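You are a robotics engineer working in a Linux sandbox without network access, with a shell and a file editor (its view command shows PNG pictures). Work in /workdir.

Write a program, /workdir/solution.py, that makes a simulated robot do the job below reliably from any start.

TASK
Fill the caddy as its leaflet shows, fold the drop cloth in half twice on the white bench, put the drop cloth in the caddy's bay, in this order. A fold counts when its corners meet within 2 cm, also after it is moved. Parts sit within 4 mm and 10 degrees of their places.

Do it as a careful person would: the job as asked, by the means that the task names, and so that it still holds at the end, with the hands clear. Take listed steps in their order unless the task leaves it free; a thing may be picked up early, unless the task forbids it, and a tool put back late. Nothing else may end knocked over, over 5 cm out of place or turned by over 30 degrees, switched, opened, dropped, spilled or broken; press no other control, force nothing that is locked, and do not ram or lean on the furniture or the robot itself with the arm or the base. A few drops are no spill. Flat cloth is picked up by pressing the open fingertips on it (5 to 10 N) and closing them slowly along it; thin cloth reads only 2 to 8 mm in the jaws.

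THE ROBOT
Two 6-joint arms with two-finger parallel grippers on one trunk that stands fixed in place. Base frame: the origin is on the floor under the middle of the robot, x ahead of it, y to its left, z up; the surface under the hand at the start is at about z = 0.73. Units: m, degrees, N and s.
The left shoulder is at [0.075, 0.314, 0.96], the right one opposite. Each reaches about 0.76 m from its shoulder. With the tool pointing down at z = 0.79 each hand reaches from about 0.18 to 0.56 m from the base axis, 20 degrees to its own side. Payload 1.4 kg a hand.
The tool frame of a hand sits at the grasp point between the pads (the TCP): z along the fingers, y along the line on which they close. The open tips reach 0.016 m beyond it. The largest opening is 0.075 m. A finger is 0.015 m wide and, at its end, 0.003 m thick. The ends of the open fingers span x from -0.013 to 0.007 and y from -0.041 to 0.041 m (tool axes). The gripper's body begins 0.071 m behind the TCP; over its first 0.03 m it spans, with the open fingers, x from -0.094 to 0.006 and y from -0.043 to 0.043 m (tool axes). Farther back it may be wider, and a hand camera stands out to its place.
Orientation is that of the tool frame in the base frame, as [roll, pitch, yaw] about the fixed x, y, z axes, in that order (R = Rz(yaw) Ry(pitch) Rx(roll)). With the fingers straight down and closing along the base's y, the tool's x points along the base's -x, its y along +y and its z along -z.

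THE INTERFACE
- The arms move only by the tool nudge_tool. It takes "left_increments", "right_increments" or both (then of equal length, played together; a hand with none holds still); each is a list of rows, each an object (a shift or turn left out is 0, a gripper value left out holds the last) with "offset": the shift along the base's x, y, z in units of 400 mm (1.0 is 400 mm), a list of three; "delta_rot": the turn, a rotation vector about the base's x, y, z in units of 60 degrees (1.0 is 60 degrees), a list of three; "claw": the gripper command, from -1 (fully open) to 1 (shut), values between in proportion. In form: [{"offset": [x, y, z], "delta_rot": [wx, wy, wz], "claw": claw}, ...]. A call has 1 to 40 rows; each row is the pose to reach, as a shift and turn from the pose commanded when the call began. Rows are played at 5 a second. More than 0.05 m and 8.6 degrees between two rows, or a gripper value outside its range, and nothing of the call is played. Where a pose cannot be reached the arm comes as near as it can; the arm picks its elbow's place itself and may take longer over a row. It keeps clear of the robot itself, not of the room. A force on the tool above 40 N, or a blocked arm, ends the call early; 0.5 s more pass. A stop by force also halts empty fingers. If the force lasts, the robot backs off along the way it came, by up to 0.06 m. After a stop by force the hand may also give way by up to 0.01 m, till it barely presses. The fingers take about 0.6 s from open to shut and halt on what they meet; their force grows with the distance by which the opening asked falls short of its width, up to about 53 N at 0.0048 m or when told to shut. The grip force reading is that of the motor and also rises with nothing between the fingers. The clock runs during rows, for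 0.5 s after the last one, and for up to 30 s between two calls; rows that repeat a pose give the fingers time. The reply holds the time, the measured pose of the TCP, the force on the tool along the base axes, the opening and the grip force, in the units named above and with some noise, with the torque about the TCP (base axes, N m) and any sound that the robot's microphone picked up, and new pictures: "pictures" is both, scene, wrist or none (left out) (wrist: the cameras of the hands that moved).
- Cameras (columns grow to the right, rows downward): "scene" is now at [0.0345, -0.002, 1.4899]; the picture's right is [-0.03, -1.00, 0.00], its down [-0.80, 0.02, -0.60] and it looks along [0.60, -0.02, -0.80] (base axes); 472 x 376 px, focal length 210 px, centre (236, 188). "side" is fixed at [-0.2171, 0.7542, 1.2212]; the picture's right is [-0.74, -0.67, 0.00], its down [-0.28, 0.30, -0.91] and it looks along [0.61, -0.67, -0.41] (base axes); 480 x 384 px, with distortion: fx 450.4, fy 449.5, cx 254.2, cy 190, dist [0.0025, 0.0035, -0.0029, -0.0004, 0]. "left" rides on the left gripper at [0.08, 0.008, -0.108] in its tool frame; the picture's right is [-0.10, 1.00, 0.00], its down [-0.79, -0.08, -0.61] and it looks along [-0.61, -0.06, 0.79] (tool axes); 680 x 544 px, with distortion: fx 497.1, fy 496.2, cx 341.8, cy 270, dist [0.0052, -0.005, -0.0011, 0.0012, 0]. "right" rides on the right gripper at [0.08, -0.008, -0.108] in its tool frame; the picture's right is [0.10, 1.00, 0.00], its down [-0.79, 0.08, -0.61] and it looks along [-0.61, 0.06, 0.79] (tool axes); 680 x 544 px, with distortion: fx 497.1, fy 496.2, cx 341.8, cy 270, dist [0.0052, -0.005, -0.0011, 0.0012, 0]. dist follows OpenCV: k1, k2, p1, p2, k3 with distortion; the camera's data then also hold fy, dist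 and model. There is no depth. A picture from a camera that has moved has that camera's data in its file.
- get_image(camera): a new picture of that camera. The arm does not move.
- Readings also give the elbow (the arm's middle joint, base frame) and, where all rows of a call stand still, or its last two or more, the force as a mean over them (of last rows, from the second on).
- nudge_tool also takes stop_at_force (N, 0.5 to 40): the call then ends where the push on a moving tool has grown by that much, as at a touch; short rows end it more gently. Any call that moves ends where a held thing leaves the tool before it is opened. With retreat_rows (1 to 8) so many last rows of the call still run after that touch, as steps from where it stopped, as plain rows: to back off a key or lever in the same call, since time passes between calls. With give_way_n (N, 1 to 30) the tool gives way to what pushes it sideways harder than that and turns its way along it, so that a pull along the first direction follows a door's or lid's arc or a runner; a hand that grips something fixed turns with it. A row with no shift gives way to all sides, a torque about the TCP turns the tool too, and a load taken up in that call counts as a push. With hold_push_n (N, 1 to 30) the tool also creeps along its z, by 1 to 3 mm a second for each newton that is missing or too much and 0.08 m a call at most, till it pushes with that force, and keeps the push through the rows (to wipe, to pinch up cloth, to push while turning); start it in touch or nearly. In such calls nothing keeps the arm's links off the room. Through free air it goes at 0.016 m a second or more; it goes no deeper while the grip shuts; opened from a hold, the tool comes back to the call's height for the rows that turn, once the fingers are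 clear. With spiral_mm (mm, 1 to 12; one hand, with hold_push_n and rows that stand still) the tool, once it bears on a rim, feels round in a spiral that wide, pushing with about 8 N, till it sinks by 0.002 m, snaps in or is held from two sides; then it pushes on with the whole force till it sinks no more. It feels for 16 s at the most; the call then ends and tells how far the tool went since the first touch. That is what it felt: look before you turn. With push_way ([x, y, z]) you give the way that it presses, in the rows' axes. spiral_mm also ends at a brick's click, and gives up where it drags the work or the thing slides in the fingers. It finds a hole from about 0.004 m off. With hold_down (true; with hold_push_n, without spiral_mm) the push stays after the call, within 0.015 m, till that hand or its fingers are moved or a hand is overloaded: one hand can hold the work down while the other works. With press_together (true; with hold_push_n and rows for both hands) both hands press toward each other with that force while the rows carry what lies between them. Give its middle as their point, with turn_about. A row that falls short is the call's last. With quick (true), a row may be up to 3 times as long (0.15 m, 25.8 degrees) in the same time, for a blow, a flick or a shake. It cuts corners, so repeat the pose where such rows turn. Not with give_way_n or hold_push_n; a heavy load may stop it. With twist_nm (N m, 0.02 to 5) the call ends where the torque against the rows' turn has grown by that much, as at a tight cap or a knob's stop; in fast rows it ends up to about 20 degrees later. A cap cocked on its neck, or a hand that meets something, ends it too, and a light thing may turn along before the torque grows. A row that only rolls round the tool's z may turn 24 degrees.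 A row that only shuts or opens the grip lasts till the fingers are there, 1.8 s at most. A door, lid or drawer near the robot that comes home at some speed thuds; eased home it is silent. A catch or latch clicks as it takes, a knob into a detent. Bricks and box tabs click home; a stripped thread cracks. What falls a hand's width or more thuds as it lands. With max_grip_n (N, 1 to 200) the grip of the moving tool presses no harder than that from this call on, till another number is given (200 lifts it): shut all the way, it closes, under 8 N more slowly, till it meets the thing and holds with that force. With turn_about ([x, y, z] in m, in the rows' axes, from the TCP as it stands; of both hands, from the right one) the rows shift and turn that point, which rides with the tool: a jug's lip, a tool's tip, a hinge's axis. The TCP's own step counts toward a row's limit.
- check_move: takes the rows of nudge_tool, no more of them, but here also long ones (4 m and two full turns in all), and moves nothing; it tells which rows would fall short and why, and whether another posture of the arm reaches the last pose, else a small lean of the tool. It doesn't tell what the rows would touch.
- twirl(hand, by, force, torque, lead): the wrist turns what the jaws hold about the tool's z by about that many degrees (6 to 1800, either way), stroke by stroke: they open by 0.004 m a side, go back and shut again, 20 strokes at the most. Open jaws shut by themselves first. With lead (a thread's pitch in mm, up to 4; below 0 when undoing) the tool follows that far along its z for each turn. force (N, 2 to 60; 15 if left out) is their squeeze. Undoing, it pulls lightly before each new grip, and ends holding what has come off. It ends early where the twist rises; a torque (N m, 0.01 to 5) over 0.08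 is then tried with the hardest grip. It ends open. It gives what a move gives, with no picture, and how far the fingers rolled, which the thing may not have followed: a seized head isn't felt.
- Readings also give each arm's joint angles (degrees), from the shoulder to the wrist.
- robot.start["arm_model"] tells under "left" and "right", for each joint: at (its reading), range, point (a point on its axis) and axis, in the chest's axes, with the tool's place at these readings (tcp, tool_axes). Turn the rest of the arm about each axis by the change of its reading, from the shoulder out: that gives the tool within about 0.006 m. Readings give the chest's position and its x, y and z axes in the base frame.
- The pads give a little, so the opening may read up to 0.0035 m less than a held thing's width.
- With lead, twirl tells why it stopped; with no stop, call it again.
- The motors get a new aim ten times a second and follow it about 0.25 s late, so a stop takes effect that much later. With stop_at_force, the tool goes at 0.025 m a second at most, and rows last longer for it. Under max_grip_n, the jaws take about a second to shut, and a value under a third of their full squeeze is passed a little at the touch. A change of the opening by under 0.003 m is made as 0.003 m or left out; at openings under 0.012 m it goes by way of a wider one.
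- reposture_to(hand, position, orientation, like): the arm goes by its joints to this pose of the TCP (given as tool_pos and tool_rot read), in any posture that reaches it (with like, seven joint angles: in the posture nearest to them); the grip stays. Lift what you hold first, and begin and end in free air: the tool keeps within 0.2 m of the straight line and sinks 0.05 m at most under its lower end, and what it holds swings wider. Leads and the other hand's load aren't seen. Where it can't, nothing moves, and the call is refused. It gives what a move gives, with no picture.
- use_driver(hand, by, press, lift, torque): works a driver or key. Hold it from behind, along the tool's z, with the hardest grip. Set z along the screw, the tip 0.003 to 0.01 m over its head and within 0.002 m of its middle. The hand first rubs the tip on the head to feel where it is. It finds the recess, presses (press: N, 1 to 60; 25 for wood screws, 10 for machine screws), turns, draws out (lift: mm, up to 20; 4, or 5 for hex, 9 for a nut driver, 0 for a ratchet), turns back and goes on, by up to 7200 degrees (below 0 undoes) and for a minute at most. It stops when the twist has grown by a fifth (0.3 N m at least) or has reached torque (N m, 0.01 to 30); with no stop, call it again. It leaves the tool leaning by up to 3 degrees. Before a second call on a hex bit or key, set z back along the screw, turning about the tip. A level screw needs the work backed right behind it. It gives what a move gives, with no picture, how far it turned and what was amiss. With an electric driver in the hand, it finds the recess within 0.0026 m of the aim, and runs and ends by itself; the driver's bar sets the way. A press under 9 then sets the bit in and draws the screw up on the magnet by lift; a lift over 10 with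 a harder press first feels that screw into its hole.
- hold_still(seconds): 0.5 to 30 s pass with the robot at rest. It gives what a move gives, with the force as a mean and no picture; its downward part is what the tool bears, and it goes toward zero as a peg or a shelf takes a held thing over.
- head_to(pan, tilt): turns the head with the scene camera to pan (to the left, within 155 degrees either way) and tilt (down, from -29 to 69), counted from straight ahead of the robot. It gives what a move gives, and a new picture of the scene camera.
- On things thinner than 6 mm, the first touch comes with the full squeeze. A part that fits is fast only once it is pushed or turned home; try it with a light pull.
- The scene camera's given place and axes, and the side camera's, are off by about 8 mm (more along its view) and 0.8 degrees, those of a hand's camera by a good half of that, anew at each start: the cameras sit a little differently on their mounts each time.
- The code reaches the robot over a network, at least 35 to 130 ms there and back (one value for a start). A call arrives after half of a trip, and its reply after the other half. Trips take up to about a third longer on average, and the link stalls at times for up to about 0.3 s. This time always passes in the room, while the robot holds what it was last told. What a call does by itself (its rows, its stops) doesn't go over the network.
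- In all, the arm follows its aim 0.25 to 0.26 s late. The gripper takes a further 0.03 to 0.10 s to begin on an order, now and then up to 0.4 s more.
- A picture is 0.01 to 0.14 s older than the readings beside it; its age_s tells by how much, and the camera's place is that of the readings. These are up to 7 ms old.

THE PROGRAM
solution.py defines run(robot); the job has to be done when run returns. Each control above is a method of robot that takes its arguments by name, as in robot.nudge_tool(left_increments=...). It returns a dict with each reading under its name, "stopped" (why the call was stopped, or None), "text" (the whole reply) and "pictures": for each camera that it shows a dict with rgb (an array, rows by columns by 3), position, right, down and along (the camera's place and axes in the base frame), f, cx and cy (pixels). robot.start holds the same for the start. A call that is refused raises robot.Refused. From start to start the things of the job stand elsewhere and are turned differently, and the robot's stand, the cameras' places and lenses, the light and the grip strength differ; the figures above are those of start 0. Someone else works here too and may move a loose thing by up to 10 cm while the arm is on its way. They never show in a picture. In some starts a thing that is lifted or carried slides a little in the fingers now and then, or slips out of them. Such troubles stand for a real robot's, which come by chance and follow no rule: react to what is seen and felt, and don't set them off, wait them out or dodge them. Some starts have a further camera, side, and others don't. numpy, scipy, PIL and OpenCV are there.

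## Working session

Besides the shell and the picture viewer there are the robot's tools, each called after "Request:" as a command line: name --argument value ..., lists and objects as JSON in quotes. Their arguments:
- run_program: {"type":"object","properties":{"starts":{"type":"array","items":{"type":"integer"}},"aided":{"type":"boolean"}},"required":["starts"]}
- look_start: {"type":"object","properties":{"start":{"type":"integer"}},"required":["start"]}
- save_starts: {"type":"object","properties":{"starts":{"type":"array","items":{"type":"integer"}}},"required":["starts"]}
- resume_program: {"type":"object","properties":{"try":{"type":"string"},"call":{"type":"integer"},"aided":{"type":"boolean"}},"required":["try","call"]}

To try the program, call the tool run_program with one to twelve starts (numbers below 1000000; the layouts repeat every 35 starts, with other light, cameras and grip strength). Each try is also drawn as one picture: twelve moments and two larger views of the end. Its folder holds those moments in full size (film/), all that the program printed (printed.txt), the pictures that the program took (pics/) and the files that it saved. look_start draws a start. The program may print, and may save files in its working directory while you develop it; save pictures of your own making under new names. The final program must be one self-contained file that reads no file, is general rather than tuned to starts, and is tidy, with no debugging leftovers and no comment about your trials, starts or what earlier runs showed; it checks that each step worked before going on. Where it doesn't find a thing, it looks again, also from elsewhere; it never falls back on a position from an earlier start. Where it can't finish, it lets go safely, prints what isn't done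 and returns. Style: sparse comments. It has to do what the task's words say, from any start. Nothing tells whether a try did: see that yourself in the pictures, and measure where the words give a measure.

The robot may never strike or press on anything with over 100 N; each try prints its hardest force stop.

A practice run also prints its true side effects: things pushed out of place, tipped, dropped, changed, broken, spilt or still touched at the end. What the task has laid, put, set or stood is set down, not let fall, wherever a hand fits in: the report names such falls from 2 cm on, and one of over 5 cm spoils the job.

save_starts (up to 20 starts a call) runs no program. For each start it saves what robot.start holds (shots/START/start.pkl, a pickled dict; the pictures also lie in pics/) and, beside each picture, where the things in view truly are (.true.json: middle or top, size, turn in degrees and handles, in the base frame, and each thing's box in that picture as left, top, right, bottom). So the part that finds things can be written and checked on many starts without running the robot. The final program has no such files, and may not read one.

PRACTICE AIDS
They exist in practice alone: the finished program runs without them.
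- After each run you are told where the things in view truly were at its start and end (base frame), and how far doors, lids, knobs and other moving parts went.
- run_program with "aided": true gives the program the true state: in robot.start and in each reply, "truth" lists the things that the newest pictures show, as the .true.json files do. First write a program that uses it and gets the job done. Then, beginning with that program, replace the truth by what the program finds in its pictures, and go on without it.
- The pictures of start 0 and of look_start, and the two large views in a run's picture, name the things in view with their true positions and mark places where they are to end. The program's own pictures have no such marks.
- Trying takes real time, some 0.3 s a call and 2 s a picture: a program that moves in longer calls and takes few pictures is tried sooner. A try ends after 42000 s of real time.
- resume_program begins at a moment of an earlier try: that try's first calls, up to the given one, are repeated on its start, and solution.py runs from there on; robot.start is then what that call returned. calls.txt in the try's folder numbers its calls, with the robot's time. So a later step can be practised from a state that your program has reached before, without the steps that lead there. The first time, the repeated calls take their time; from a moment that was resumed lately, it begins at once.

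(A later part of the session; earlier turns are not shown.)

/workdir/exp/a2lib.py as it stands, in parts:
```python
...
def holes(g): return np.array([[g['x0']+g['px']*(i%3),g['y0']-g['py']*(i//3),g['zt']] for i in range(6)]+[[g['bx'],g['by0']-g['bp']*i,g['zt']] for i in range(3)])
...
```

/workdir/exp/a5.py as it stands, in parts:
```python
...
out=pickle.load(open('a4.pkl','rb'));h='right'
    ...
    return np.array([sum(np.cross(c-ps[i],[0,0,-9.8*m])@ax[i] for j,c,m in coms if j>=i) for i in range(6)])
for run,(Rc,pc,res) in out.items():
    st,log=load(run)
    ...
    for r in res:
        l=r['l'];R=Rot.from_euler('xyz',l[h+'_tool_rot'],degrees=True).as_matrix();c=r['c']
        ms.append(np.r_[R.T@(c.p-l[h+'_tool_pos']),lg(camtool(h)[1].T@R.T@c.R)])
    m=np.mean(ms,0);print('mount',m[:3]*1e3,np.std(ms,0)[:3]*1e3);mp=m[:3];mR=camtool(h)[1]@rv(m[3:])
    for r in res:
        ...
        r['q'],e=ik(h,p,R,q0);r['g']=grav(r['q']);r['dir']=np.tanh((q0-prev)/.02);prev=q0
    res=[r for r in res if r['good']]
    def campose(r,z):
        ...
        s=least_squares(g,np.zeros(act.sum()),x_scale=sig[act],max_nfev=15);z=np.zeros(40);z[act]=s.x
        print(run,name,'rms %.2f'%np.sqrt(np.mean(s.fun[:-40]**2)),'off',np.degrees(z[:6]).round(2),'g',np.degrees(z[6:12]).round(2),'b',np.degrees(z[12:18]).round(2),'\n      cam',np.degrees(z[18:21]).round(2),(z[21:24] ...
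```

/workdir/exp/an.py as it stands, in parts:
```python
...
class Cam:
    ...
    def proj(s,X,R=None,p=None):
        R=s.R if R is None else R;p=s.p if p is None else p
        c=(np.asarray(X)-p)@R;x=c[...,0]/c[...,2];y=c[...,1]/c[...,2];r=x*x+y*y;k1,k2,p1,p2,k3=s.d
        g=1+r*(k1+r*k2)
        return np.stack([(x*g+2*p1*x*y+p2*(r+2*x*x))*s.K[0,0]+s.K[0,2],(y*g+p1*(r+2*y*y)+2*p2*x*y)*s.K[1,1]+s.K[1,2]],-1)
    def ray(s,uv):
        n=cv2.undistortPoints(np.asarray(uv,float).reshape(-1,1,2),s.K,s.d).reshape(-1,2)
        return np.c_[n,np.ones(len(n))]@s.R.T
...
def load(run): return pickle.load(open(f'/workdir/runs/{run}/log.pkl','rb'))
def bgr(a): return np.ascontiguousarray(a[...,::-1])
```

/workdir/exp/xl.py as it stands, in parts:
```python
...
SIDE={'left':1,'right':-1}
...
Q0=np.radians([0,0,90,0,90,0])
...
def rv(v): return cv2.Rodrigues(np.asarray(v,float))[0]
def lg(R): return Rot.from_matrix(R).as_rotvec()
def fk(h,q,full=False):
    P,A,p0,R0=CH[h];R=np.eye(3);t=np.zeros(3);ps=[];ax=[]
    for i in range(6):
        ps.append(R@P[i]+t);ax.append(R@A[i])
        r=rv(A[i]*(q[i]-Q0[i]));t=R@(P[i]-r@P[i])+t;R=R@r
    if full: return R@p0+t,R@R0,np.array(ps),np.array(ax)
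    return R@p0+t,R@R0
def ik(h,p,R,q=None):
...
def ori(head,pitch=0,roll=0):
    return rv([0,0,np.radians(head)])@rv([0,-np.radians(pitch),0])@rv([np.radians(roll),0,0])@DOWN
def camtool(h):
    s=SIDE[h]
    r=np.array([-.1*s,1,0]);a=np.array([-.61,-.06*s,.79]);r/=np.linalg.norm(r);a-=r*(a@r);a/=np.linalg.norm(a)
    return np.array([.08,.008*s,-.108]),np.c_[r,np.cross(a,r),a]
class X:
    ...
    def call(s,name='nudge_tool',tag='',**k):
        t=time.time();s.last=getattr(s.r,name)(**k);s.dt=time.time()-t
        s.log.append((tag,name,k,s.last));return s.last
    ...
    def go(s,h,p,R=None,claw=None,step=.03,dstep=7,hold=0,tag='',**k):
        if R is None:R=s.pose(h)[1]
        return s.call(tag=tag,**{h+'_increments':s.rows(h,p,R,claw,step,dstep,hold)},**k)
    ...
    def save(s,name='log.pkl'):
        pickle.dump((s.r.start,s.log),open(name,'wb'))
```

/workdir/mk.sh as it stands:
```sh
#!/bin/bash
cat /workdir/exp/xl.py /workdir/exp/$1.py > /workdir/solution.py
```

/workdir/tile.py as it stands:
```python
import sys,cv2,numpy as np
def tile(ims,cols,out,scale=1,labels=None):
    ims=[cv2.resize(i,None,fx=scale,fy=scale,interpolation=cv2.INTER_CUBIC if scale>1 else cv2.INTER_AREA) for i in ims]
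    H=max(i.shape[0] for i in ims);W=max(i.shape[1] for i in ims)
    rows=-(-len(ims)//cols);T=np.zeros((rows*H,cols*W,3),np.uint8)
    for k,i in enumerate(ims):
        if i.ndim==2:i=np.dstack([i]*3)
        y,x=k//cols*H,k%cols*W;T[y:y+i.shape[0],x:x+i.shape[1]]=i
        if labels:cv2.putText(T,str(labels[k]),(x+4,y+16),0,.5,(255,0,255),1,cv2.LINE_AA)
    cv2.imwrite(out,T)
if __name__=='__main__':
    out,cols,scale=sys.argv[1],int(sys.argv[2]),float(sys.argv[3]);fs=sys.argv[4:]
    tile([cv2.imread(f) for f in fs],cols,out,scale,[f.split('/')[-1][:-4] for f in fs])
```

```bash
cd /workdir/exp; cat > a6.py <<'E'
from a2lib import *
exec(open('a5.py').read().split("    res=[r for r in res if r['good']]")[0].replace("for run,(Rc,pc,res) in out.items():","def prep(run,Rc,pc,res):").replace("print('mount',m[:3]*1e3,np.std(ms,0)[:3]*1e3);","")+"    return mp,mR\n")
names=dict(off=(6,.05),poff=(6,.02),g=(6,.02),b=(6,.005),cr=(3,.008),cp=(3,.004),cad=(4,np.array([.0004,.0004,.003,.005])),tr=(3,.05),wr=(3,.05),wp=(3,.01),fo=(1,.01),lnk=(18,.002),rq=(6,.05))
for run,(Rc,pc,res) in out.items():
    mp,mR=prep(run,Rc,pc,res);res=[r for r in res if r['good']]
    for use in ('off b','off b wp','off b wp tr','off b poff','b tr poff','b tr wr poff','off b wp g','off b wp g fo','off b wp g lnk'):
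        use=use.split()+['cr','cp','cad'];sig=np.concatenate([np.ones(names[k][0])*names[k][1] for k in use])
        def un(y):
            d={k:np.zeros(v[0]) for k,v in names.items()};i=0
            for k in use:d[k]=y[i:i+names[k][0]];i+=names[k][0]
            return d
        def f(y):
            d=un(y);o=[]
            for r in res:
                q=r['q']+d['g']*r['g']+d['b']*r['dir']
                p,R,ps,ax=fk(h,q+d['off'],True)
                if 'poff' in use:p=fk(h,q+d['poff'])[0]
                if 'lnk' in use:
                    for i in range(6):
                        qq=(q+d['off']).copy();qq[i+1:]=Q0[i+1:];p=p+fk(h,qq)[1]@d['lnk'][3*i:3*i+3]
                p=p+d['wp'];R=rv(d['wr'])@R@rv(d['tr'])
                X=(r['X'][r['ok']][::5]-pc)@rv([0,0,d['cad'][3]]).T+pc+d['cad'][:3]
                uv=r['c'].proj(X,R@mR@rv(d['cr']),p+R@(mp+d['cp']));uv=uv+(uv-[340,270])*d['fo'][0]
                o.append(((uv-r['m'][r['ok']][::5])*r['n'][r['ok']][::5]).sum(1)/3)
            return np.r_[np.concatenate(o),y/sig]
        s=least_squares(f,np.zeros(len(sig)),x_scale=sig,max_nfev=8);d=un(s.x)
        print(run[4:],'rms %.2f'%(3*np.sqrt(np.mean(s.fun[:-len(sig)]**2))),'pr %.0f'%(s.fun[-len(sig):]**2).sum(),' '.join(k+str((d[k]*(1e3 if k in('cp','wp','cad','fo') else 57.3)).round(1).tolist()).replace(' ','') for k in use if k not in('b','lnk')))
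E
time python3 a6.py 2>&1 | grep -v Warn
```

```text
start0 rms 2.54 pr 100 off[-1.0,0.9,0.1,-3.2,-0.9,4.4] cr[-0.0,0.4,0.3] cp[4.3,3.0,-8.5] cad[2.9,0.2,-3.1,-29.5]
start0 rms 1.91 pr 14 off[-0.3,1.4,-0.7,-4.2,-0.5,3.8] wp[-17.2,-4.8,6.9] cr[0.4,0.5,0.4] cp[1.9,2.2,-3.6] cad[0.0,0.0,-0.6,-0.6]
start0 rms 1.91 pr 11 off[-0.2,1.4,-0.7,-4.2,-0.5,2.7] wp[-17.2,-5.1,7.0] tr[-0.5,0.5,1.2] cr[0.0,0.1,0.0] cp[2.7,3.7,-3.0] cad[0.0,0.0,-0.6,-0.6]
start0 rms 2.32 pr 51 off[-0.6,-1.2,-1.2,-1.2,-0.7,4.4] poff[-0.8,2.0,-1.8,0.2,-0.9,0.6] cr[1.0,0.5,0.4] cp[-0.7,5.2,-10.8] cad[1.5,0.1,-1.8,-16.0]
start0 rms 3.32 pr 87 tr[-0.0,-0.0,4.1] poff[-1.0,3.7,-1.4,-2.9,-2.3,0.5] cr[-0.1,0.1,0.1] cp[5.6,5.9,-14.5] cad[1.6,0.4,-12.2,-13.3]
start0 rms 2.66 pr 70 tr[-0.2,1.9,3.9] wr[1.6,-3.0,-1.2] poff[-1.0,2.4,-2.0,-0.2,-1.3,0.9] cr[-0.2,0.1,0.1] cp[0.5,6.2,-15.1] cad[1.7,0.2,2.2,-21.3]
start0 rms 1.87 pr 17 off[-0.3,2.3,-1.1,-4.5,-0.4,3.8] wp[-18.0,-5.1,14.3] g[0.0,-0.0,0.1,0.2,1.3,0.0] cr[0.3,0.5,0.4] cp[3.3,2.2,1.4] cad[0.0,0.0,-1.3,-0.6]
start0 rms 1.87 pr 18 off[-0.3,2.2,-1.2,-4.4,-0.4,3.8] wp[-18.1,-5.1,14.4] g[0.0,-0.0,0.1,0.2,1.4,0.0] fo[4.9] cr[0.3,0.5,0.4] cp[3.8,2.1,0.8] cad[0.0,0.0,-1.3,-0.6]
start0 rms 1.82 pr 20 off[-0.0,3.2,-0.9,-4.6,-0.7,4.0] wp[-15.9,-4.3,14.6] g[0.0,-0.1,-0.0,-0.1,1.5,0.0] cr[0.2,0.3,0.3] cp[2.9,2.1,0.8] cad[0.0,0.0,-1.3,-0.6]
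start1 rms 1.55 pr 9 off[-0.4,-0.7,0.7,-0.5,-1.5,0.4] cr[-0.3,-0.3,-0.3] cp[-4.7,2.8,5.6] cad[-0.3,0.2,-0.9,-5.6]
start1 rms 1.53 pr 6 off[-0.1,-0.7,0.9,-0.6,-1.4,0.3] wp[1.0,-2.4,1.2] cr[-0.4,-0.3,-0.3] cp[-4.4,2.9,5.1] cad[-0.0,0.0,-0.1,-0.2]
start1 rms 1.53 pr 5 off[-0.1,-0.6,0.9,-0.6,-1.4,0.6] wp[1.0,-2.4,1.2] tr[0.5,-0.4,-0.3] cr[-0.0,0.0,-0.0] cp[-4.9,2.3,4.8] cad[-0.0,0.0,-0.1,-0.2]
start1 rms 1.50 pr 13 off[-0.4,-0.1,-0.1,-0.1,-1.9,0.3] poff[-0.3,-0.6,0.8,-0.7,-0.9,0.3] cr[-0.3,-0.5,-0.5] cp[-4.8,4.1,6.0] cad[-0.3,0.2,-1.5,-5.3]
start1 rms 1.93 pr 11 tr[-0.3,-1.0,0.3] poff[-0.0,-0.9,1.0,-1.1,-2.2,-0.2] cr[-0.0,0.0,0.0] cp[-3.4,0.6,4.8] cad[-0.5,0.3,-1.0,0.5]
start1 rms 1.62 pr 12 tr[0.6,-0.2,-0.1] wr[1.0,-1.4,-0.7] poff[-0.6,-0.8,0.6,-0.5,-1.9,0.1] cr[-0.1,0.1,-0.0] cp[-5.2,2.6,4.6] cad[0.1,0.1,0.7,-6.8]
start1 rms 1.47 pr 8 off[-0.2,0.4,0.8,-1.0,-1.4,0.2] wp[-0.8,-1.0,3.8] g[-0.0,-0.1,-0.0,-0.1,-0.2,0.0] cr[-0.5,-0.3,-0.3] cp[-4.0,2.8,6.9] cad[0.0,0.0,-0.3,-0.1]
start1 rms 1.47 pr 7 off[-0.2,0.4,0.8,-0.9,-1.4,0.2] wp[-0.7,-0.9,4.6] g[0.0,-0.1,-0.0,-0.0,0.1,0.0] fo[10.3] cr[-0.4,-0.3,-0.3] cp[-2.7,2.7,5.9] cad[0.0,0.0,-0.4,-0.1]
start1 rms 1.44 pr 9 off[-0.2,0.2,0.9,-1.2,-1.7,0.2] wp[0.2,-1.7,2.7] g[0.0,-0.1,0.0,-0.2,0.3,0.0] cr[-0.4,-0.3,-0.3] cp[-3.2,2.5,4.6] cad[-0.0,0.0,-0.2,-0.1]
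start7 rms 1.03 pr 13 off[0.4,-1.2,0.8,-1.1,1.2,1.9] cr[-0.0,-0.4,-0.3] cp[1.2,1.0,-9.4] cad[0.4,-0.2,1.3,8.9]
start7 rms 0.98 pr 7 off[-0.4,-1.1,0.3,-0.8,1.2,1.7] wp[-2.4,4.9,-1.9] cr[-0.0,-0.4,-0.3] cp[1.2,0.9,-8.0] cad[0.0,-0.0,0.2,0.5]
start7 rms 0.98 pr 6 off[-0.4,-1.0,0.2,-0.7,1.2,1.0] wp[-2.5,4.7,-2.0] tr[0.7,0.1,0.7] cr[-0.1,-0.0,0.0] cp[1.3,0.7,-8.0] cad[0.0,-0.0,0.2,0.5]
start7 rms 1.00 pr 13 off[0.0,-0.5,-0.5,-0.5,1.1,1.7] poff[0.6,-0.4,-0.1,0.1,1.4,0.1] cr[0.0,-0.3,-0.2] cp[1.0,2.2,-8.8] cad[0.4,-0.2,2.3,7.9]
start7 rms 1.35 pr 19 tr[1.8,0.7,1.5] poff[0.4,1.4,-0.7,-0.6,2.1,0.2] cr[-0.2,0.1,0.0] cp[0.1,4.1,-10.2] cad[0.3,-0.2,-0.7,7.6]
start7 rms 1.10 pr 21 tr[0.5,0.3,1.9] wr[-1.2,-1.0,0.4] poff[0.8,0.0,0.2,-0.9,1.9,0.1] cr[-0.2,0.0,0.0] cp[0.9,1.6,-11.1] cad[0.6,-0.2,1.9,11.1]
start7 rms 0.91 pr 6 off[-0.3,-1.4,0.0,-1.1,1.2,1.8] wp[-3.8,4.7,1.6] g[-0.0,0.1,0.1,0.8,0.6,-0.0] cr[-0.2,-0.4,-0.3] cp[1.9,1.0,-4.5] cad[0.0,-0.0,-0.1,0.5]
start7 rms 0.91 pr 5 off[-0.3,-1.4,0.0,-1.1,1.2,1.8] wp[-3.8,4.7,1.5] g[0.0,0.1,0.1,0.7,0.5,-0.0] fo[-1.5] cr[-0.2,-0.4,-0.3] cp[1.7,1.0,-4.3] cad[0.0,-0.0,-0.1,0.5]
start7 rms 0.87 pr 6 off[-0.4,-0.8,-0.2,-1.1,1.3,1.7] wp[-2.8,4.6,-1.7] g[0.0,0.0,0.0,0.4,0.6,-0.0] cr[-0.2,-0.4,-0.3] cp[1.6,0.5,-3.7] cad[0.0,-0.0,0.1,0.5]
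real	0m58.001s
user	1m12.700s
sys	0m0.237s
```

```bash
cd /workdir/exp; cat > a7.py <<'E'
from an import *
st,log=load('003_start0')
ims=[]
for l in log[-5:]:
    im=l[3]['pictures']['right']['rgb'].astype(np.float32)/255
    ims.append(bgr((im**.55*255).astype(np.uint8))[170:])
c=Cam(log[-5][3]['pictures']['right']);c.p,c.R=camtool('right')
for im,l in zip(ims,log[-5:]):
    w=l[3]['right_width']/2
    for s in (-1,1):
        for X,col in (([0,s*w,0],(0,0,255)),([0,s*w,.016],(0,255,0)),([.007,s*w,0],(255,0,0)),([-.013,s*w,0],(255,255,0)),([.006,s*w,-.071],(255,0,255))):
            u=c.proj(np.array(X));cv2.circle(im,(int(u[0]),int(u[1])-170),2,col,-1)
s=cv2.imread('/workdir/shots/0/pics/000_side.png')[0:125,280:440]
ims.append(cv2.resize((((s/255.)**.55)*255).astype(np.uint8),None,fx=3,fy=3,interpolation=cv2.INTER_CUBIC))
tile(ims,2,'/workdir/v/t.png',1.15)
E
python3 a7.py
```

```text
(no output)
```

View /workdir/v/t.png

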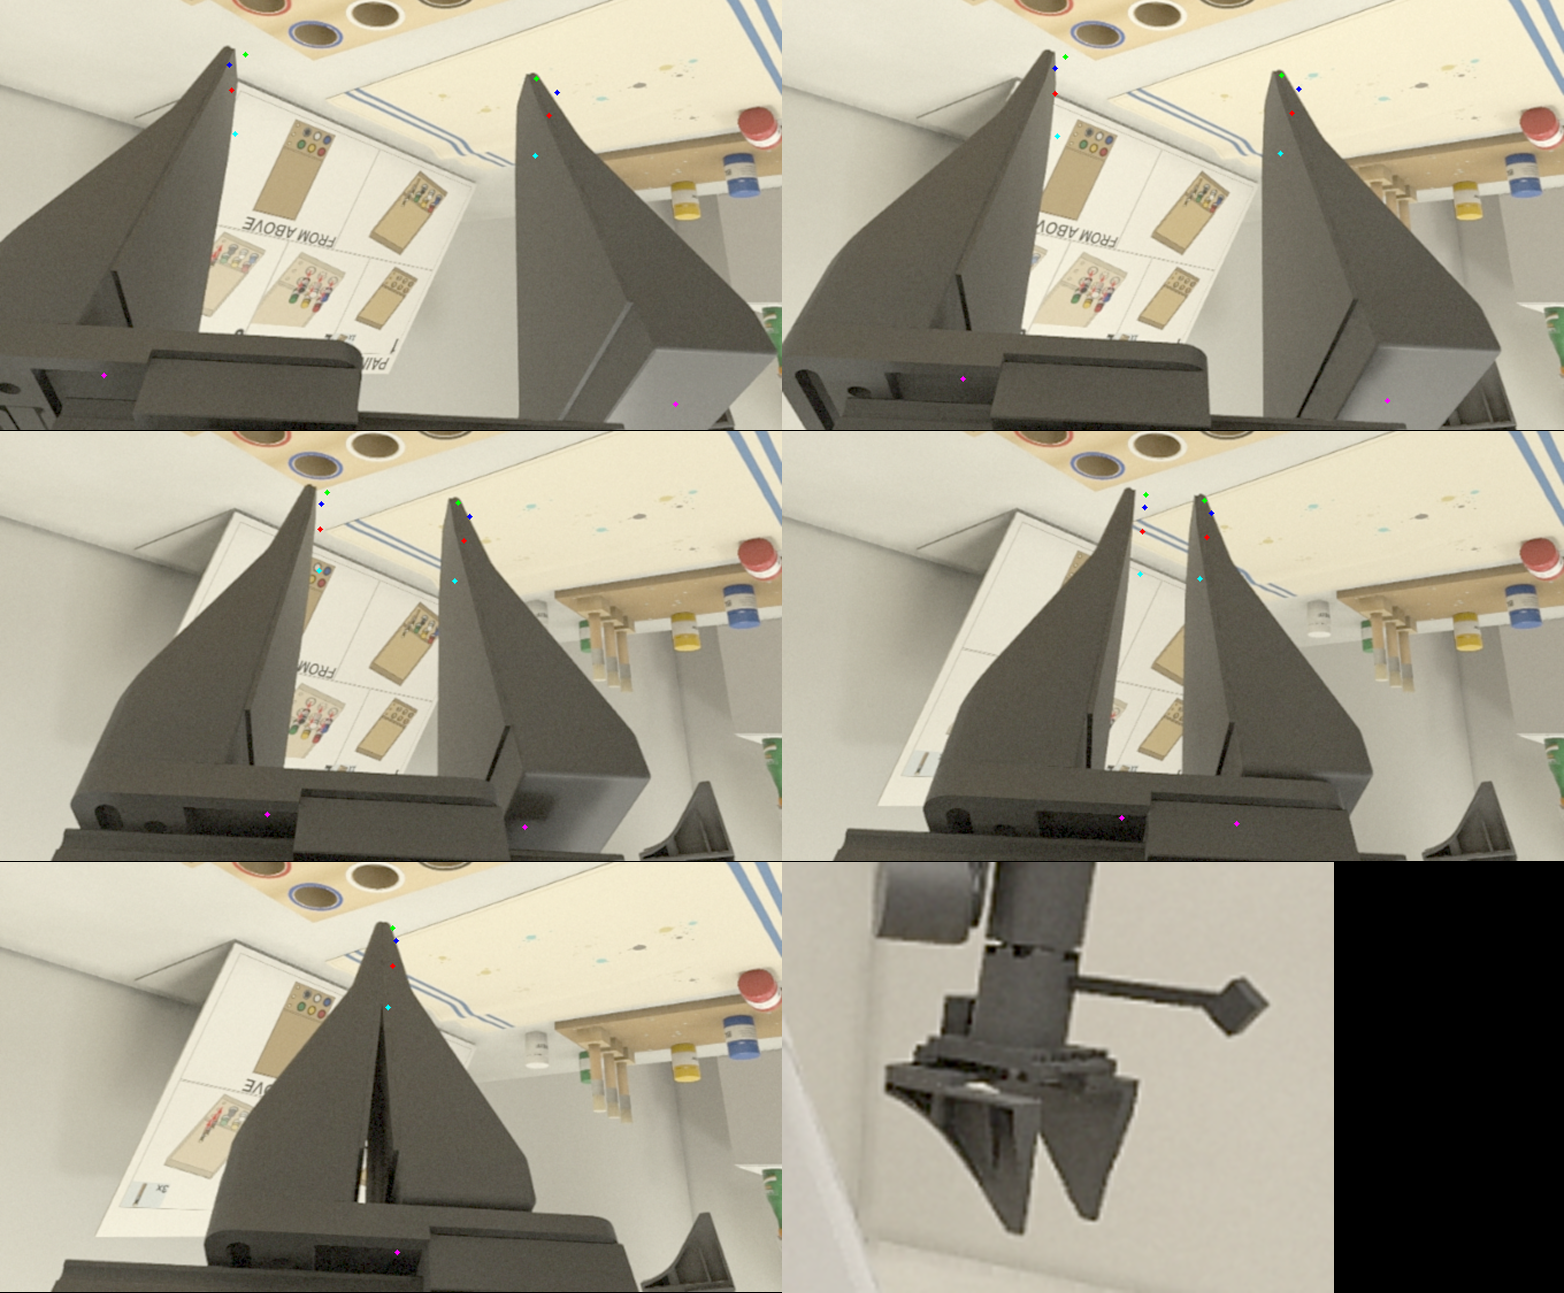

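```bash
cd /workdir/exp; cat > a8.py <<'E'
from an import *
import glob
def toolcam(l,h):
    c=Cam(l['pictures'][h]);R=Rot.from_euler('xyz',l[h+'_tool_rot'],degrees=True).as_matrix();c.p=R.T@(c.p-l[h+'_tool_pos']);c.R=R.T@c.R;c.w=l[h+'_width'];return c
views=[]
for s in sorted(int(f.split('/')[-1]) for f in glob.glob('/workdir/shots/*')):
    d=pickle.load(open(f'/workdir/shots/{s}/start.pkl','rb'))
    for h in SIDE:views.append(((s,h),toolcam(d,h)))
for s in (0,1,7):
    st,log=load(f'003_start{s}')
    for l in log[-5:-1]:
        for h in SIDE:views.append(((s,h),toolcam(l[3],h)))
keys=sorted(set(k for k,_ in views))
for k,c in views:c.im=cv2.GaussianBlur(c.rgb.astype(np.float32).mean(2),(0,0),.8)
c=dict(views)[(0,'right')];c=[v for k,v in views if k==(0,'right')][0]
def tri(a,b):
    f=lambda X:np.r_[c.proj(X+[0,c.w/2,0])-a,c.proj((X+[0,c.w/2,0])*[1,-1,1])-b]
    return least_squares(f,[0,0.,0]).x
def onx(a,x=.004):
    d=c.ray([a])[0];return c.p+d*(x-c.p[0])/d[0]-[0,c.w/2,0]
V=np.array([onx((654,433)),onx((506,293.5)),onx((466,235)),onx((457.5,234.5)),[-.004,0,.011],[-.015,0,-.005],[-.05,.002,-.05]])
print(V)
NS=[14,8,3,4,8,12]
def samples(V,w):
    P=[];T=[]
    for s in (1,-1):
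        for i,n in enumerate(NS):
            t=((np.arange(n)+.5)/n*.8+.1)[:,None];a,b=(V[i:i+2]+[0,w/2,0])*[1,s,1];P.append(a+(b-a)*t);T.append(np.tile((b-a)*s/np.linalg.norm(b-a),(n,1)))
    return np.vstack(P),np.vstack(T)
def pose(c,z):return c.R@rv(z[:3]),c.p+c.R@z[3:]
def meas(c,V,z,W):
    P,T=samples(V,c.w);uv=c.proj(P,*pose(c,z));t=c.proj(P+T*1e-4,*pose(c,z))-uv;n=np.c_[-t[:,1],t[:,0]];n/=np.linalg.norm(n,axis=1)[:,None]
    s=np.arange(-W-1,W+1.01,.5);S=(uv[:,None]+n[:,None]*s[None,:,None]).astype(np.float32)
    pr=cv2.remap(c.im,S[...,0],S[...,1],cv2.INTER_LINEAR);g=pr[:,3:]-pr[:,:-3];sm=(s[3:]+s[:-3])/2
    g=g*(pr[:,:-3]<130)
    k=np.clip(g.argmax(1),1,g.shape[1]-2);i=np.arange(len(k));a,b,d=g[i,k-1],g[i,k],g[i,k+1]
    off=sm[k]+.25*np.clip((a-d)/np.minimum(a-2*b+d,-1e-6),-1,1)
    return uv+n*off[:,None],n,(b>10)&(uv[:,0]>W+2)&(uv[:,0]<678-W)&(uv[:,1]<440)
Z=np.zeros((len(keys),6));V0=V.copy()
from scipy.sparse import lil_matrix
for W in (30,20,12,8,5,3,2,2,2):
    M=[meas(c,V,Z[keys.index(k)],W) for k,c in views]
    def f(x):
        V=x[:21].reshape(7,3);Z=x[21:].reshape(-1,6);o=[]
        for (k,c),(m,n,ok) in zip(views,M):
            e=((c.proj(samples(V,c.w)[0],*pose(c,Z[keys.index(k)]))-m)*n).sum(1)*ok;s=W/4
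            o.append(np.sign(e)*np.sqrt(np.log1p((e/s)**2)))
        return np.r_[np.concatenate(o),(Z/[.007,.007,.007,.003,.003,.005]).ravel(),(V-V0).ravel()/.004]
    x=np.r_[V.ravel(),Z.ravel()];n=sum(NS)*2;S=lil_matrix((len(f(x)),len(x)));S[:n*len(views),:21]=1
    for i,(k,c) in enumerate(views):j=21+6*keys.index(k);S[i*n:(i+1)*n,j:j+6]=1
    for j in range(Z.size):S[n*len(views)+j,21+j]=1
    for j in range(21):S[n*len(views)+Z.size+j,j]=1
    for it in range(3):
        from scipy.optimize._numdiff import approx_derivative
        J=approx_derivative(f,x,method='2-point',abs_step=1e-7,sparsity=S).toarray();x=x-np.linalg.lstsq(J,f(x),rcond=None)[0]*.8
    V=x[:21].reshape(7,3);Z=x[21:].reshape(-1,6);print(W,np.median(abs(f(x)[:n*len(views)]))*W/4)
print((V*1000).round(2));print('std',np.degrees(Z[:,:3].std(0)),Z[:,3:].std(0)*1e3,'mean',Z.mean(0)*1e3)
for s in (0,1,7):print(s,np.degrees(Z[keys.index((s,'right')),:3]),camtool('right')[1]@Z[keys.index((s,'right')),3:]*1e3)
ims=[]
for k,c in views[0:4]+views[-8:-6]:
    v=bgr(c.rgb)
    for u in c.proj(samples(V,c.w)[0],*pose(c,Z[keys.index(k)])):cv2.circle(v,(int(u[0]*16),int(u[1]*16)),16,(255,0,255),-1,cv2.LINE_AA,4)
    ims.append(v[180:460])
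tile(ims,2,'/workdir/v/t.png',1.1)
E
time python3 a8.py
```

```text
[[ 0.004   0.0209 -0.0525]
 [ 0.004   0.0028 -0.0142]
 [ 0.004  -0.0022  0.0109]
 [ 0.004  -0.0047  0.0108]
 [-0.004   0.      0.011 ]
 [-0.015   0.     -0.005 ]
 [-0.05    0.002  -0.05  ]]
30 0.4319772039213242
20 0.24547379757639848
12 0.16018179822892742
8 0.13446213364735668
5 0.11122152060708351
3 0.09578198649997513
2 0.089424581331567
2 0.08862988257405287
2 0.0896054460520693
[[  6.6   23.59 -51.96]
 [  6.63   7.55 -13.59]
 [  6.52   2.72  14.26]
 [  5.91   0.06  13.7 ]
 [ -4.4    0.06  13.72]
 [-17.05   0.04  -0.37]
 [-56.64   2.73 -43.91]]
std [0.2819 0.2721 0.3104] [3.2311 2.5021 5.6091] mean [-0.2568  1.4262 -0.4137  0.0444  0.2573 -0.3467]
0 [ 0.7462  0.6369 -0.124 ] [ 3.8844  1.5205 -4.5585]
1 [-0.2344  0.1784 -0.1415] [-3.1541  0.57    2.8375]
7 [-0.0757 -0.2396 -0.0695] [ 3.5487 -0.7099 -8.871 ]
real	0m23.079s
user	0m26.749s
sys	0m0.603s
```

View /workdir/v/t.png

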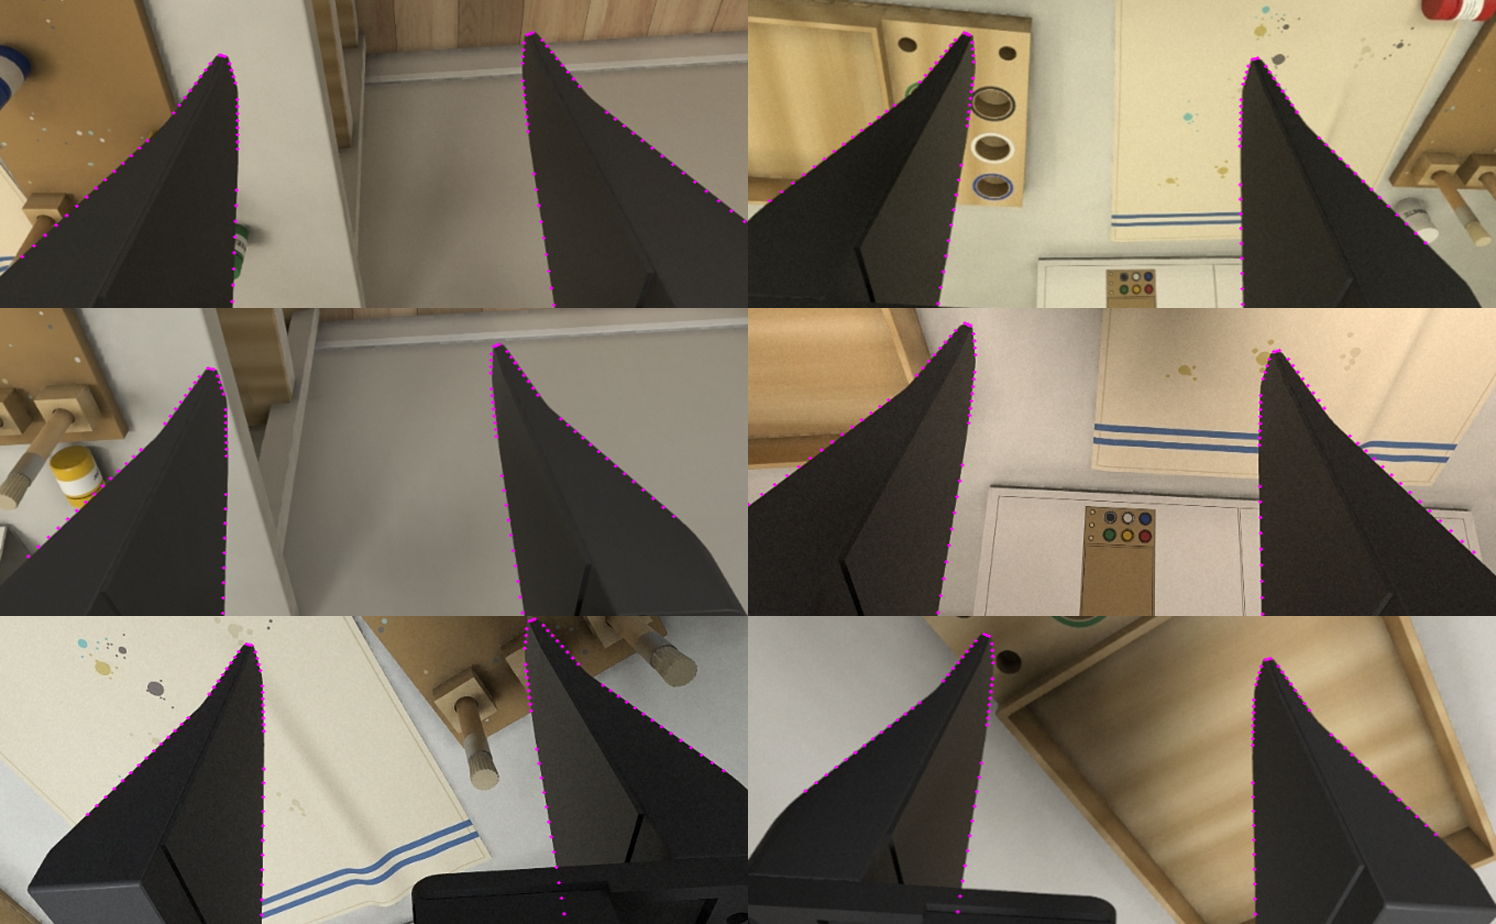

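```bash
cd /workdir
cd exp; cat > a9.py <<'E'
from an import *
for run in ('003_start0','003_start1','003_start7'):
  st,log=load(run)
  for h in SIDE:
    pose=lambda l:(np.array(l[h+'_tool_pos']),Rot.from_euler('xyz',l[h+'_tool_rot'],degrees=True).as_matrix())
    Q=lambda l:np.radians(np.delete(l[h+'_joint angles'],2))
    p,R=pose(st);qp=Q(st);rows=[]
    for tag,name,k,l in log[:22]:
        rr=k[h+'_increments'];u=[r for r in rr if r!=rr[-1]];r=rr[-1]
        qb=ik(h,p+np.array(u[-1]['offset'])*.4,rv(np.radians(np.array(u[-1]['delta_rot'])*60))@R,Q(l))[0] if u else qp
        p=p+np.array(r['offset'])*.4;R=rv(np.radians(np.array(r['delta_rot'])*60))@R
        qc,e=ik(h,p,R,Q(l));_,_,ps,ax=fk(h,Q(l),True)
        tau=np.cross(ax,pose(l)[0]-ps)@l[h+'_contact_force']+ax@l[h+'_wrist_torque']
        rows.append(np.r_[np.degrees(qc-Q(l)),np.degrees(qc-qb),tau]);qp=qc
    rows=np.array(rows)
    if run[-1]=='7' and h=='right':print(rows.round(2)[:12])
    print(run,h,'lag + ',[np.median(rows[rows[:,6+i]>.3,i]).round(2).item() for i in range(6)],'-',[np.median(rows[rows[:,6+i]<-.3,i]).round(2).item() for i in range(6)],'k',[np.polyfit(np.radians(rows[:,i]),rows[:,12+i],1)[0].round(0).item() for i in range(6)])
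E
python3 a9.py
```

```text
003_start0 left lag +  [0.24, 0.8, 0.5, 0.41, 0.6, 0.51] - [-0.22, -0.99, -0.94, -0.43, -0.66, -0.97] k [-29.0, 29.0, -98.0, 45.0, 3.0, -4.0]
003_start0 right lag +  [0.2, 1.25, 0.5, 0.83, 0.78, 0.69] - [-0.22, -1.35, -1.12, -0.53, -0.85, -0.91] k [-47.0, 29.0, -113.0, 93.0, -3.0, -6.0]
003_start1 left lag +  [-34.22, 24.43, -16.36, 7.31, 1.71, -47.97] - [-53.59, 15.72, -29.13, 11.75, 18.08, 18.61] k [-0.0, 0.0, -1.0, -2.0, -0.0, -0.0]
003_start1 right lag +  [19.32, 2.93, -0.08, 2.02, -4.17, 8.14] - [34.43, 0.5, -1.99, -1.97, 1.17, 7.72] k [0.0, -0.0, -0.0, -0.0, -0.0, -0.0]
003_start7 left lag +  [-38.47, 32.02, -27.15, 3.92, 0.79, 1.83] - [-62.71, 28.31, -29.18, 1.14, 8.94, 77.9] k [-0.0, 0.0, -1.0, -1.0, 0.0, -0.0]
[[  0.13   0.77   0.21   0.66  -0.81  -1.52  -9.73   2.33  -0.27   2.65  -2.64 -18.15  -0.01  -0.41  -0.52  -0.06   0.     0.05]
 [  0.05  -0.56   0.71  -0.56   0.43   0.39   2.96  -2.17   0.92  -0.09   2.91  10.08  -0.1   -0.49  -1.23  -0.51   0.09  -0.1 ]
 [  2.67   9.1   -5.86   5.04   5.81  36.43   0.16   1.97  -1.17   1.46   0.69   7.49  -0.19   0.64   1.4    0.69   0.23  -0.33]
 [  4.26   8.2   -6.72   4.12   9.46  35.53   1.42   2.83  -2.47   1.1    1.89  -5.01  -0.5    0.55   1.66   0.91   0.08   0.17]
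 [  8.31   2.99  -0.87  -4.39   9.73  39.89  -4.36  -3.33   2.64  -1.71  -2.2  -10.45   0.45  -0.33  -1.41  -0.92  -0.22  -0.15]
 [  7.66   6.39  -3.11  -1.32  10.47  39.77  -0.18  -2.31   3.53  -2.72  -1.51   6.42   0.11  -0.44  -1.33  -0.78  -0.03  -0.16]
 [  1.62   9.08  -7.48   7.92   4.94  34.05   1.44   3.57  -3.     2.3    0.37   7.9   -0.27   0.45   1.55   0.97   0.2   -0.1 ]
 [ -2.21   3.68  -2.75   7.48  -5.34  32.88   2.68  -1.24   1.08   0.15   2.32   9.51  -0.09  -0.53  -1.54  -0.91   0.13   0.06]
 [ -1.91   6.67  -4.05   6.85  -2.08  30.46  -1.6   -1.17  -3.16   6.44  -2.33  -6.67   0.23   0.28   0.6   -0.06  -0.27   0.12]
 [  5.88   6.05  -4.51  -2.38   9.93  37.04   0.2    0.71   0.27  -1.39   0.33  -7.66   0.07   0.77   1.87   1.02  -0.29   0.2 ]
 [  8.62  -0.14   0.45  -5.75   8.93  41.16  -7.25  -2.1    1.44   0.13  -6.14  -4.25   0.1   -0.21  -1.07  -0.9   -0.07  -0.15]
 [ 38.53  20.85 -10.26  24.3   22.84 132.3    2.6    2.19  -1.36   2.38  -1.18   0.    -0.42  -0.43  -1.11  -0.45   0.34  -0.17]]
003_start7 right lag +  [38.53, 6.93, -2.75, 6.85, 2.69, 0.39] - [24.67, 3.68, -6.72, -1.85, -2.08, 32.99] k [0.0, -0.0, -0.0, -0.0, -0.0, -0.0]
```

```bash
cd /workdir/exp; sed -i "s/run\[-1\]=='7' and h=='right'/run[-1]=='0' and h=='right'/; s/\[:12\])$/[:22])/; s/for run in (.*/for run in ('003_start0',):/" a9.py; python3 a9.py; python3 -c "
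from an import *
st,log=load('003_start7')
base=set(x.split(':')[0] for x in log[0][3]['text'].split('\n'))
for i,l in enumerate(log[:16]):
    print(i,l[3]['stopped'],[x for x in l[3]['text'].split('\n') if x.split(':')[0] not in base])
"
```

```text
003_start0 left lag +  [0.24, 0.8, 0.5, 0.41, 0.6, 0.51] - [-0.22, -0.99, -0.94, -0.43, -0.66, -0.97] k [-29.0, 29.0, -98.0, 45.0, 3.0, -4.0]
[[ -0.01   1.09  -1.27   0.93  -0.9   -1.19  -2.89   5.08  -5.44   2.31  -2.18 -10.69   0.52   1.16   2.3    1.56  -0.07   0.32]
 [  0.19  -1.15   0.61  -0.61   0.51   0.48   1.26  -1.25   1.45  -1.02   2.69   8.35   0.03  -0.51  -2.2   -1.69  -0.06  -0.19]
 [  0.28   0.76  -0.48   0.35   0.5    0.69   0.25   1.51  -2.26   2.98   0.69   7.54  -0.12   1.04   2.11   1.4    0.11  -0.21]
 [  0.38   1.4   -1.32   0.62   0.85  -0.91   0.26   0.65  -0.82   0.59   0.44  -7.03  -0.57   1.13   2.57   2.16  -0.11   0.31]
 [ -0.14  -1.38   0.78  -0.72  -0.57  -0.69  -2.75  -2.15   3.29  -1.63  -2.11  -8.37   0.18  -1.09  -2.25  -1.59   0.1   -0.2 ]
 [  0.16  -1.43   0.91  -0.89  -0.65   0.62   0.25  -2.52   5.23  -5.66  -0.92   7.03  -0.25  -0.65  -2.26  -1.64   0.19  -0.29]
 [  0.19   1.43  -1.24   0.65   0.51   0.69   1.17   3.54  -5.58   4.17   1.63   7.4    0.04   1.16   2.5    1.77  -0.01  -0.03]
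 [ -0.48   0.62  -0.11   0.27  -0.46   1.24  -0.23  -0.2   -1.09   1.92  -0.4    7.34   0.65   0.84   1.7    1.36  -0.03  -0.32]
 [ -0.28  -1.58   1.09  -1.06   1.33   0.49   6.    -2.51   4.77  -1.95   6.1    3.72   0.29  -0.42  -1.79  -1.4   -0.17   0.24]
 [ -0.27   1.29  -1.     0.57  -0.6   -0.92  -0.65   1.98  -3.03   2.81   0.1   -8.28  -0.05   0.83   2.1    1.87  -0.09   0.42]
 [ -0.01  -1.4    0.31  -0.39  -1.01  -0.7   -4.68  -3.05   5.62  -2.98  -7.16  -1.91  -0.08  -0.55  -2.02  -1.66   0.02  -0.23]
 [  0.2    1.11  -0.9    0.83   1.02   1.32   1.54   2.62  -3.87   6.18   0.92  10.93  -0.71   0.56   2.11   1.58   0.12  -0.28]
 [ -0.32   1.37  -0.88   0.95  -1.25  -0.97  -3.47   2.08  -7.68   6.36  -7.27  -1.92  -0.18   0.32   1.38   1.23   0.13  -0.16]
 [ -0.31  -1.4    0.38  -0.27   0.25  -1.17  -0.39  -1.11   2.53  -1.39   0.19  -8.2    0.87  -1.16  -2.4   -1.71  -0.07  -0.24]
 [ -0.01  -1.29   0.46  -0.27  -0.8   -0.69  -4.49  -0.66   0.65  -0.39  -7.62  -1.78  -0.25   0.04  -1.17  -1.14   0.13  -0.12]
 [ -0.17   1.22   0.16  -0.21   0.51   0.39   2.87   1.87   3.1   -5.01   2.65   2.61  -0.02  -0.69  -0.35   0.06  -0.03  -0.03]
 [  0.28  -1.53   0.74  -0.49   0.8    1.07   0.49  -0.11   0.28   0.25   2.17   7.55   0.13  -0.8   -1.95  -1.27  -0.11  -0.01]
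 [  0.36  -0.69  -1.25   0.92   0.63   1.04   0.82   0.32  -5.79   7.96  -0.02   7.11  -0.24   0.22   0.08  -0.12   0.09  -0.07]
 [ -0.17   1.34  -1.84   0.92  -0.75   0.89  -1.91   5.71  -6.16   2.38  -3.55   4.75   0.31   1.32   2.37   1.78   0.23  -0.38]
 [  0.44   0.64   0.48  -0.62   0.78  -0.79   0.44  -0.39   3.49  -4.62   0.6   -7.04  -0.57  -1.    -1.36  -0.74   0.1    0.09]
 [ -0.35  -1.32   0.66   0.88  -0.89  -1.12  -1.8   -1.69   1.05   1.43  -1.94  -9.19   0.07  -0.66  -2.14  -1.62  -0.    -0.14]
 [ -0.29  -0.73   0.5   -0.45  -0.98  -0.85  -5.62  -9.09  11.15  -4.91  -6.58  -0.66  -0.29  -0.41  -1.23  -0.71   0.15  -0.05]]
003_start0 right lag +  [0.2, 1.25, 0.5, 0.83, 0.78, 0.69] - [-0.22, -1.35, -1.12, -0.53, -0.85, -0.91] k [-47.0, 29.0, -113.0, 93.0, -3.0, -6.0]
0 None []
1 None []
2 None ["right hand out of reach, approached as far as the arm can: row 3 (row 3: the arm would meet the robot's body; short by 0.001 m and 3.0 degrees)"]
3 None []
4 None []
5 None []
6 None []
7 None []
8 None []
9 None []
10 None []
11 None ["left hand out of reach, approached as far as the arm can: row 8 (row 8: the arm would meet the robot's body; short by 0.014 m and 9.0 degrees)", "right hand out of reach, approached as far as the arm can: row 8 (row 8: the arm would meet the robot's body; short by 0.009 m and 8.0 degrees)"]
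12 None ["left hand out of reach, approached as far as the arm can: row 1 (row 1: the arm would meet the robot's body; short by 0.007 m and 8.0 degrees)", "right hand out of reach, approached as far as the arm can: row 1 (row 1: the arm would meet the robot's body; short by 0.01 m and 8.0 degrees)"]
13 None []
14 None []
15 None ["right hand out of reach, approached as far as the arm can: row 8 (row 8: the arm would meet the robot's body; short by 0.011 m and 8.0 degrees)"]
```

```bash
cd /workdir; cat > exp/e3.py <<'E'

def run(robot):
    x=X(robot);h='right';S=int(os.getcwd().split('start')[-1]);f=open('log.txt','w')
    if S==0:
        x.go(h,[.35,-.25,.9],ori(0,0),hold=1)
        x.go('left',[.35,.35,.95],ori(0,0),hold=1)
        def probe(h,p,R):
            r=robot.check_move(**{h+'_increments':x.rows(h,p,R,step=.03,dstep=8)[:40]});return r
        r=probe(h,[.1,-.1,.8],ori(0,0));print(r.keys(),r['text'],file=f)
        r=probe(h,[.3,-.1,.8],ori(0,0));print(r.keys(),r['text'],file=f)
        for y in (-.45,-.3,-.1):
          for z in (.75,.8,.9,1.0):
            for head,pitch in ((0,0),(0,20),(0,40),(90,0),(90,30),(-90,0)):
                lo,hi=.1,.4
                for k in range(6):
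                    m=(lo+hi)/2
                    p0,R0=x.pose(h);rows=[{'offset':list((np.array([xx,y,z])-p0)/.4),'delta_rot':list(np.degrees(lg(ori(head,pitch)@R0.T))/60)} for xx in (.4,m)]
                    t=robot.check_move(right_increments=rows)['text']
                    if 'row 2' in t or 'rows' in t and 'short' in t:lo=m;why=t
                    else:hi=m
                print('PR',y,z,head,pitch,round(hi,3),why[:160].replace('\n',' '),file=f,flush=True)
        return
    x.go(h,[.42,-.25,.9],ori(10,15),hold=1);x.go(h,[.42,-.25,.86],ori(10,15),hold=1)
    def step(d,n,tag,hold=0):
        for i in range(n):
            x.call(tag=tag,right_increments=[{'offset':list(np.array(d)/400)}]*(1+hold));l=x.last
            print(tag,l['time'],l[h+'_tool_pos'],l[h+'_tool_rot'],l[h+'_joint angles'],l[h+'_contact_force'],file=f,flush=True)
    step([0,0,0],2,'still',4)
    step([0,0,-3],6,'down');step([2,0,0],10,'+x');step([-2,0,0],14,'-x');step([0,1,0],8,'+y');step([0,-1,0],10,'-y');step([0,0,-3],8,'down');step([0,0,3],12,'up')
    step([0,0,0],2,'still',9)
    x.save()
E
./mk.sh e3
```

```text
(no output)
```

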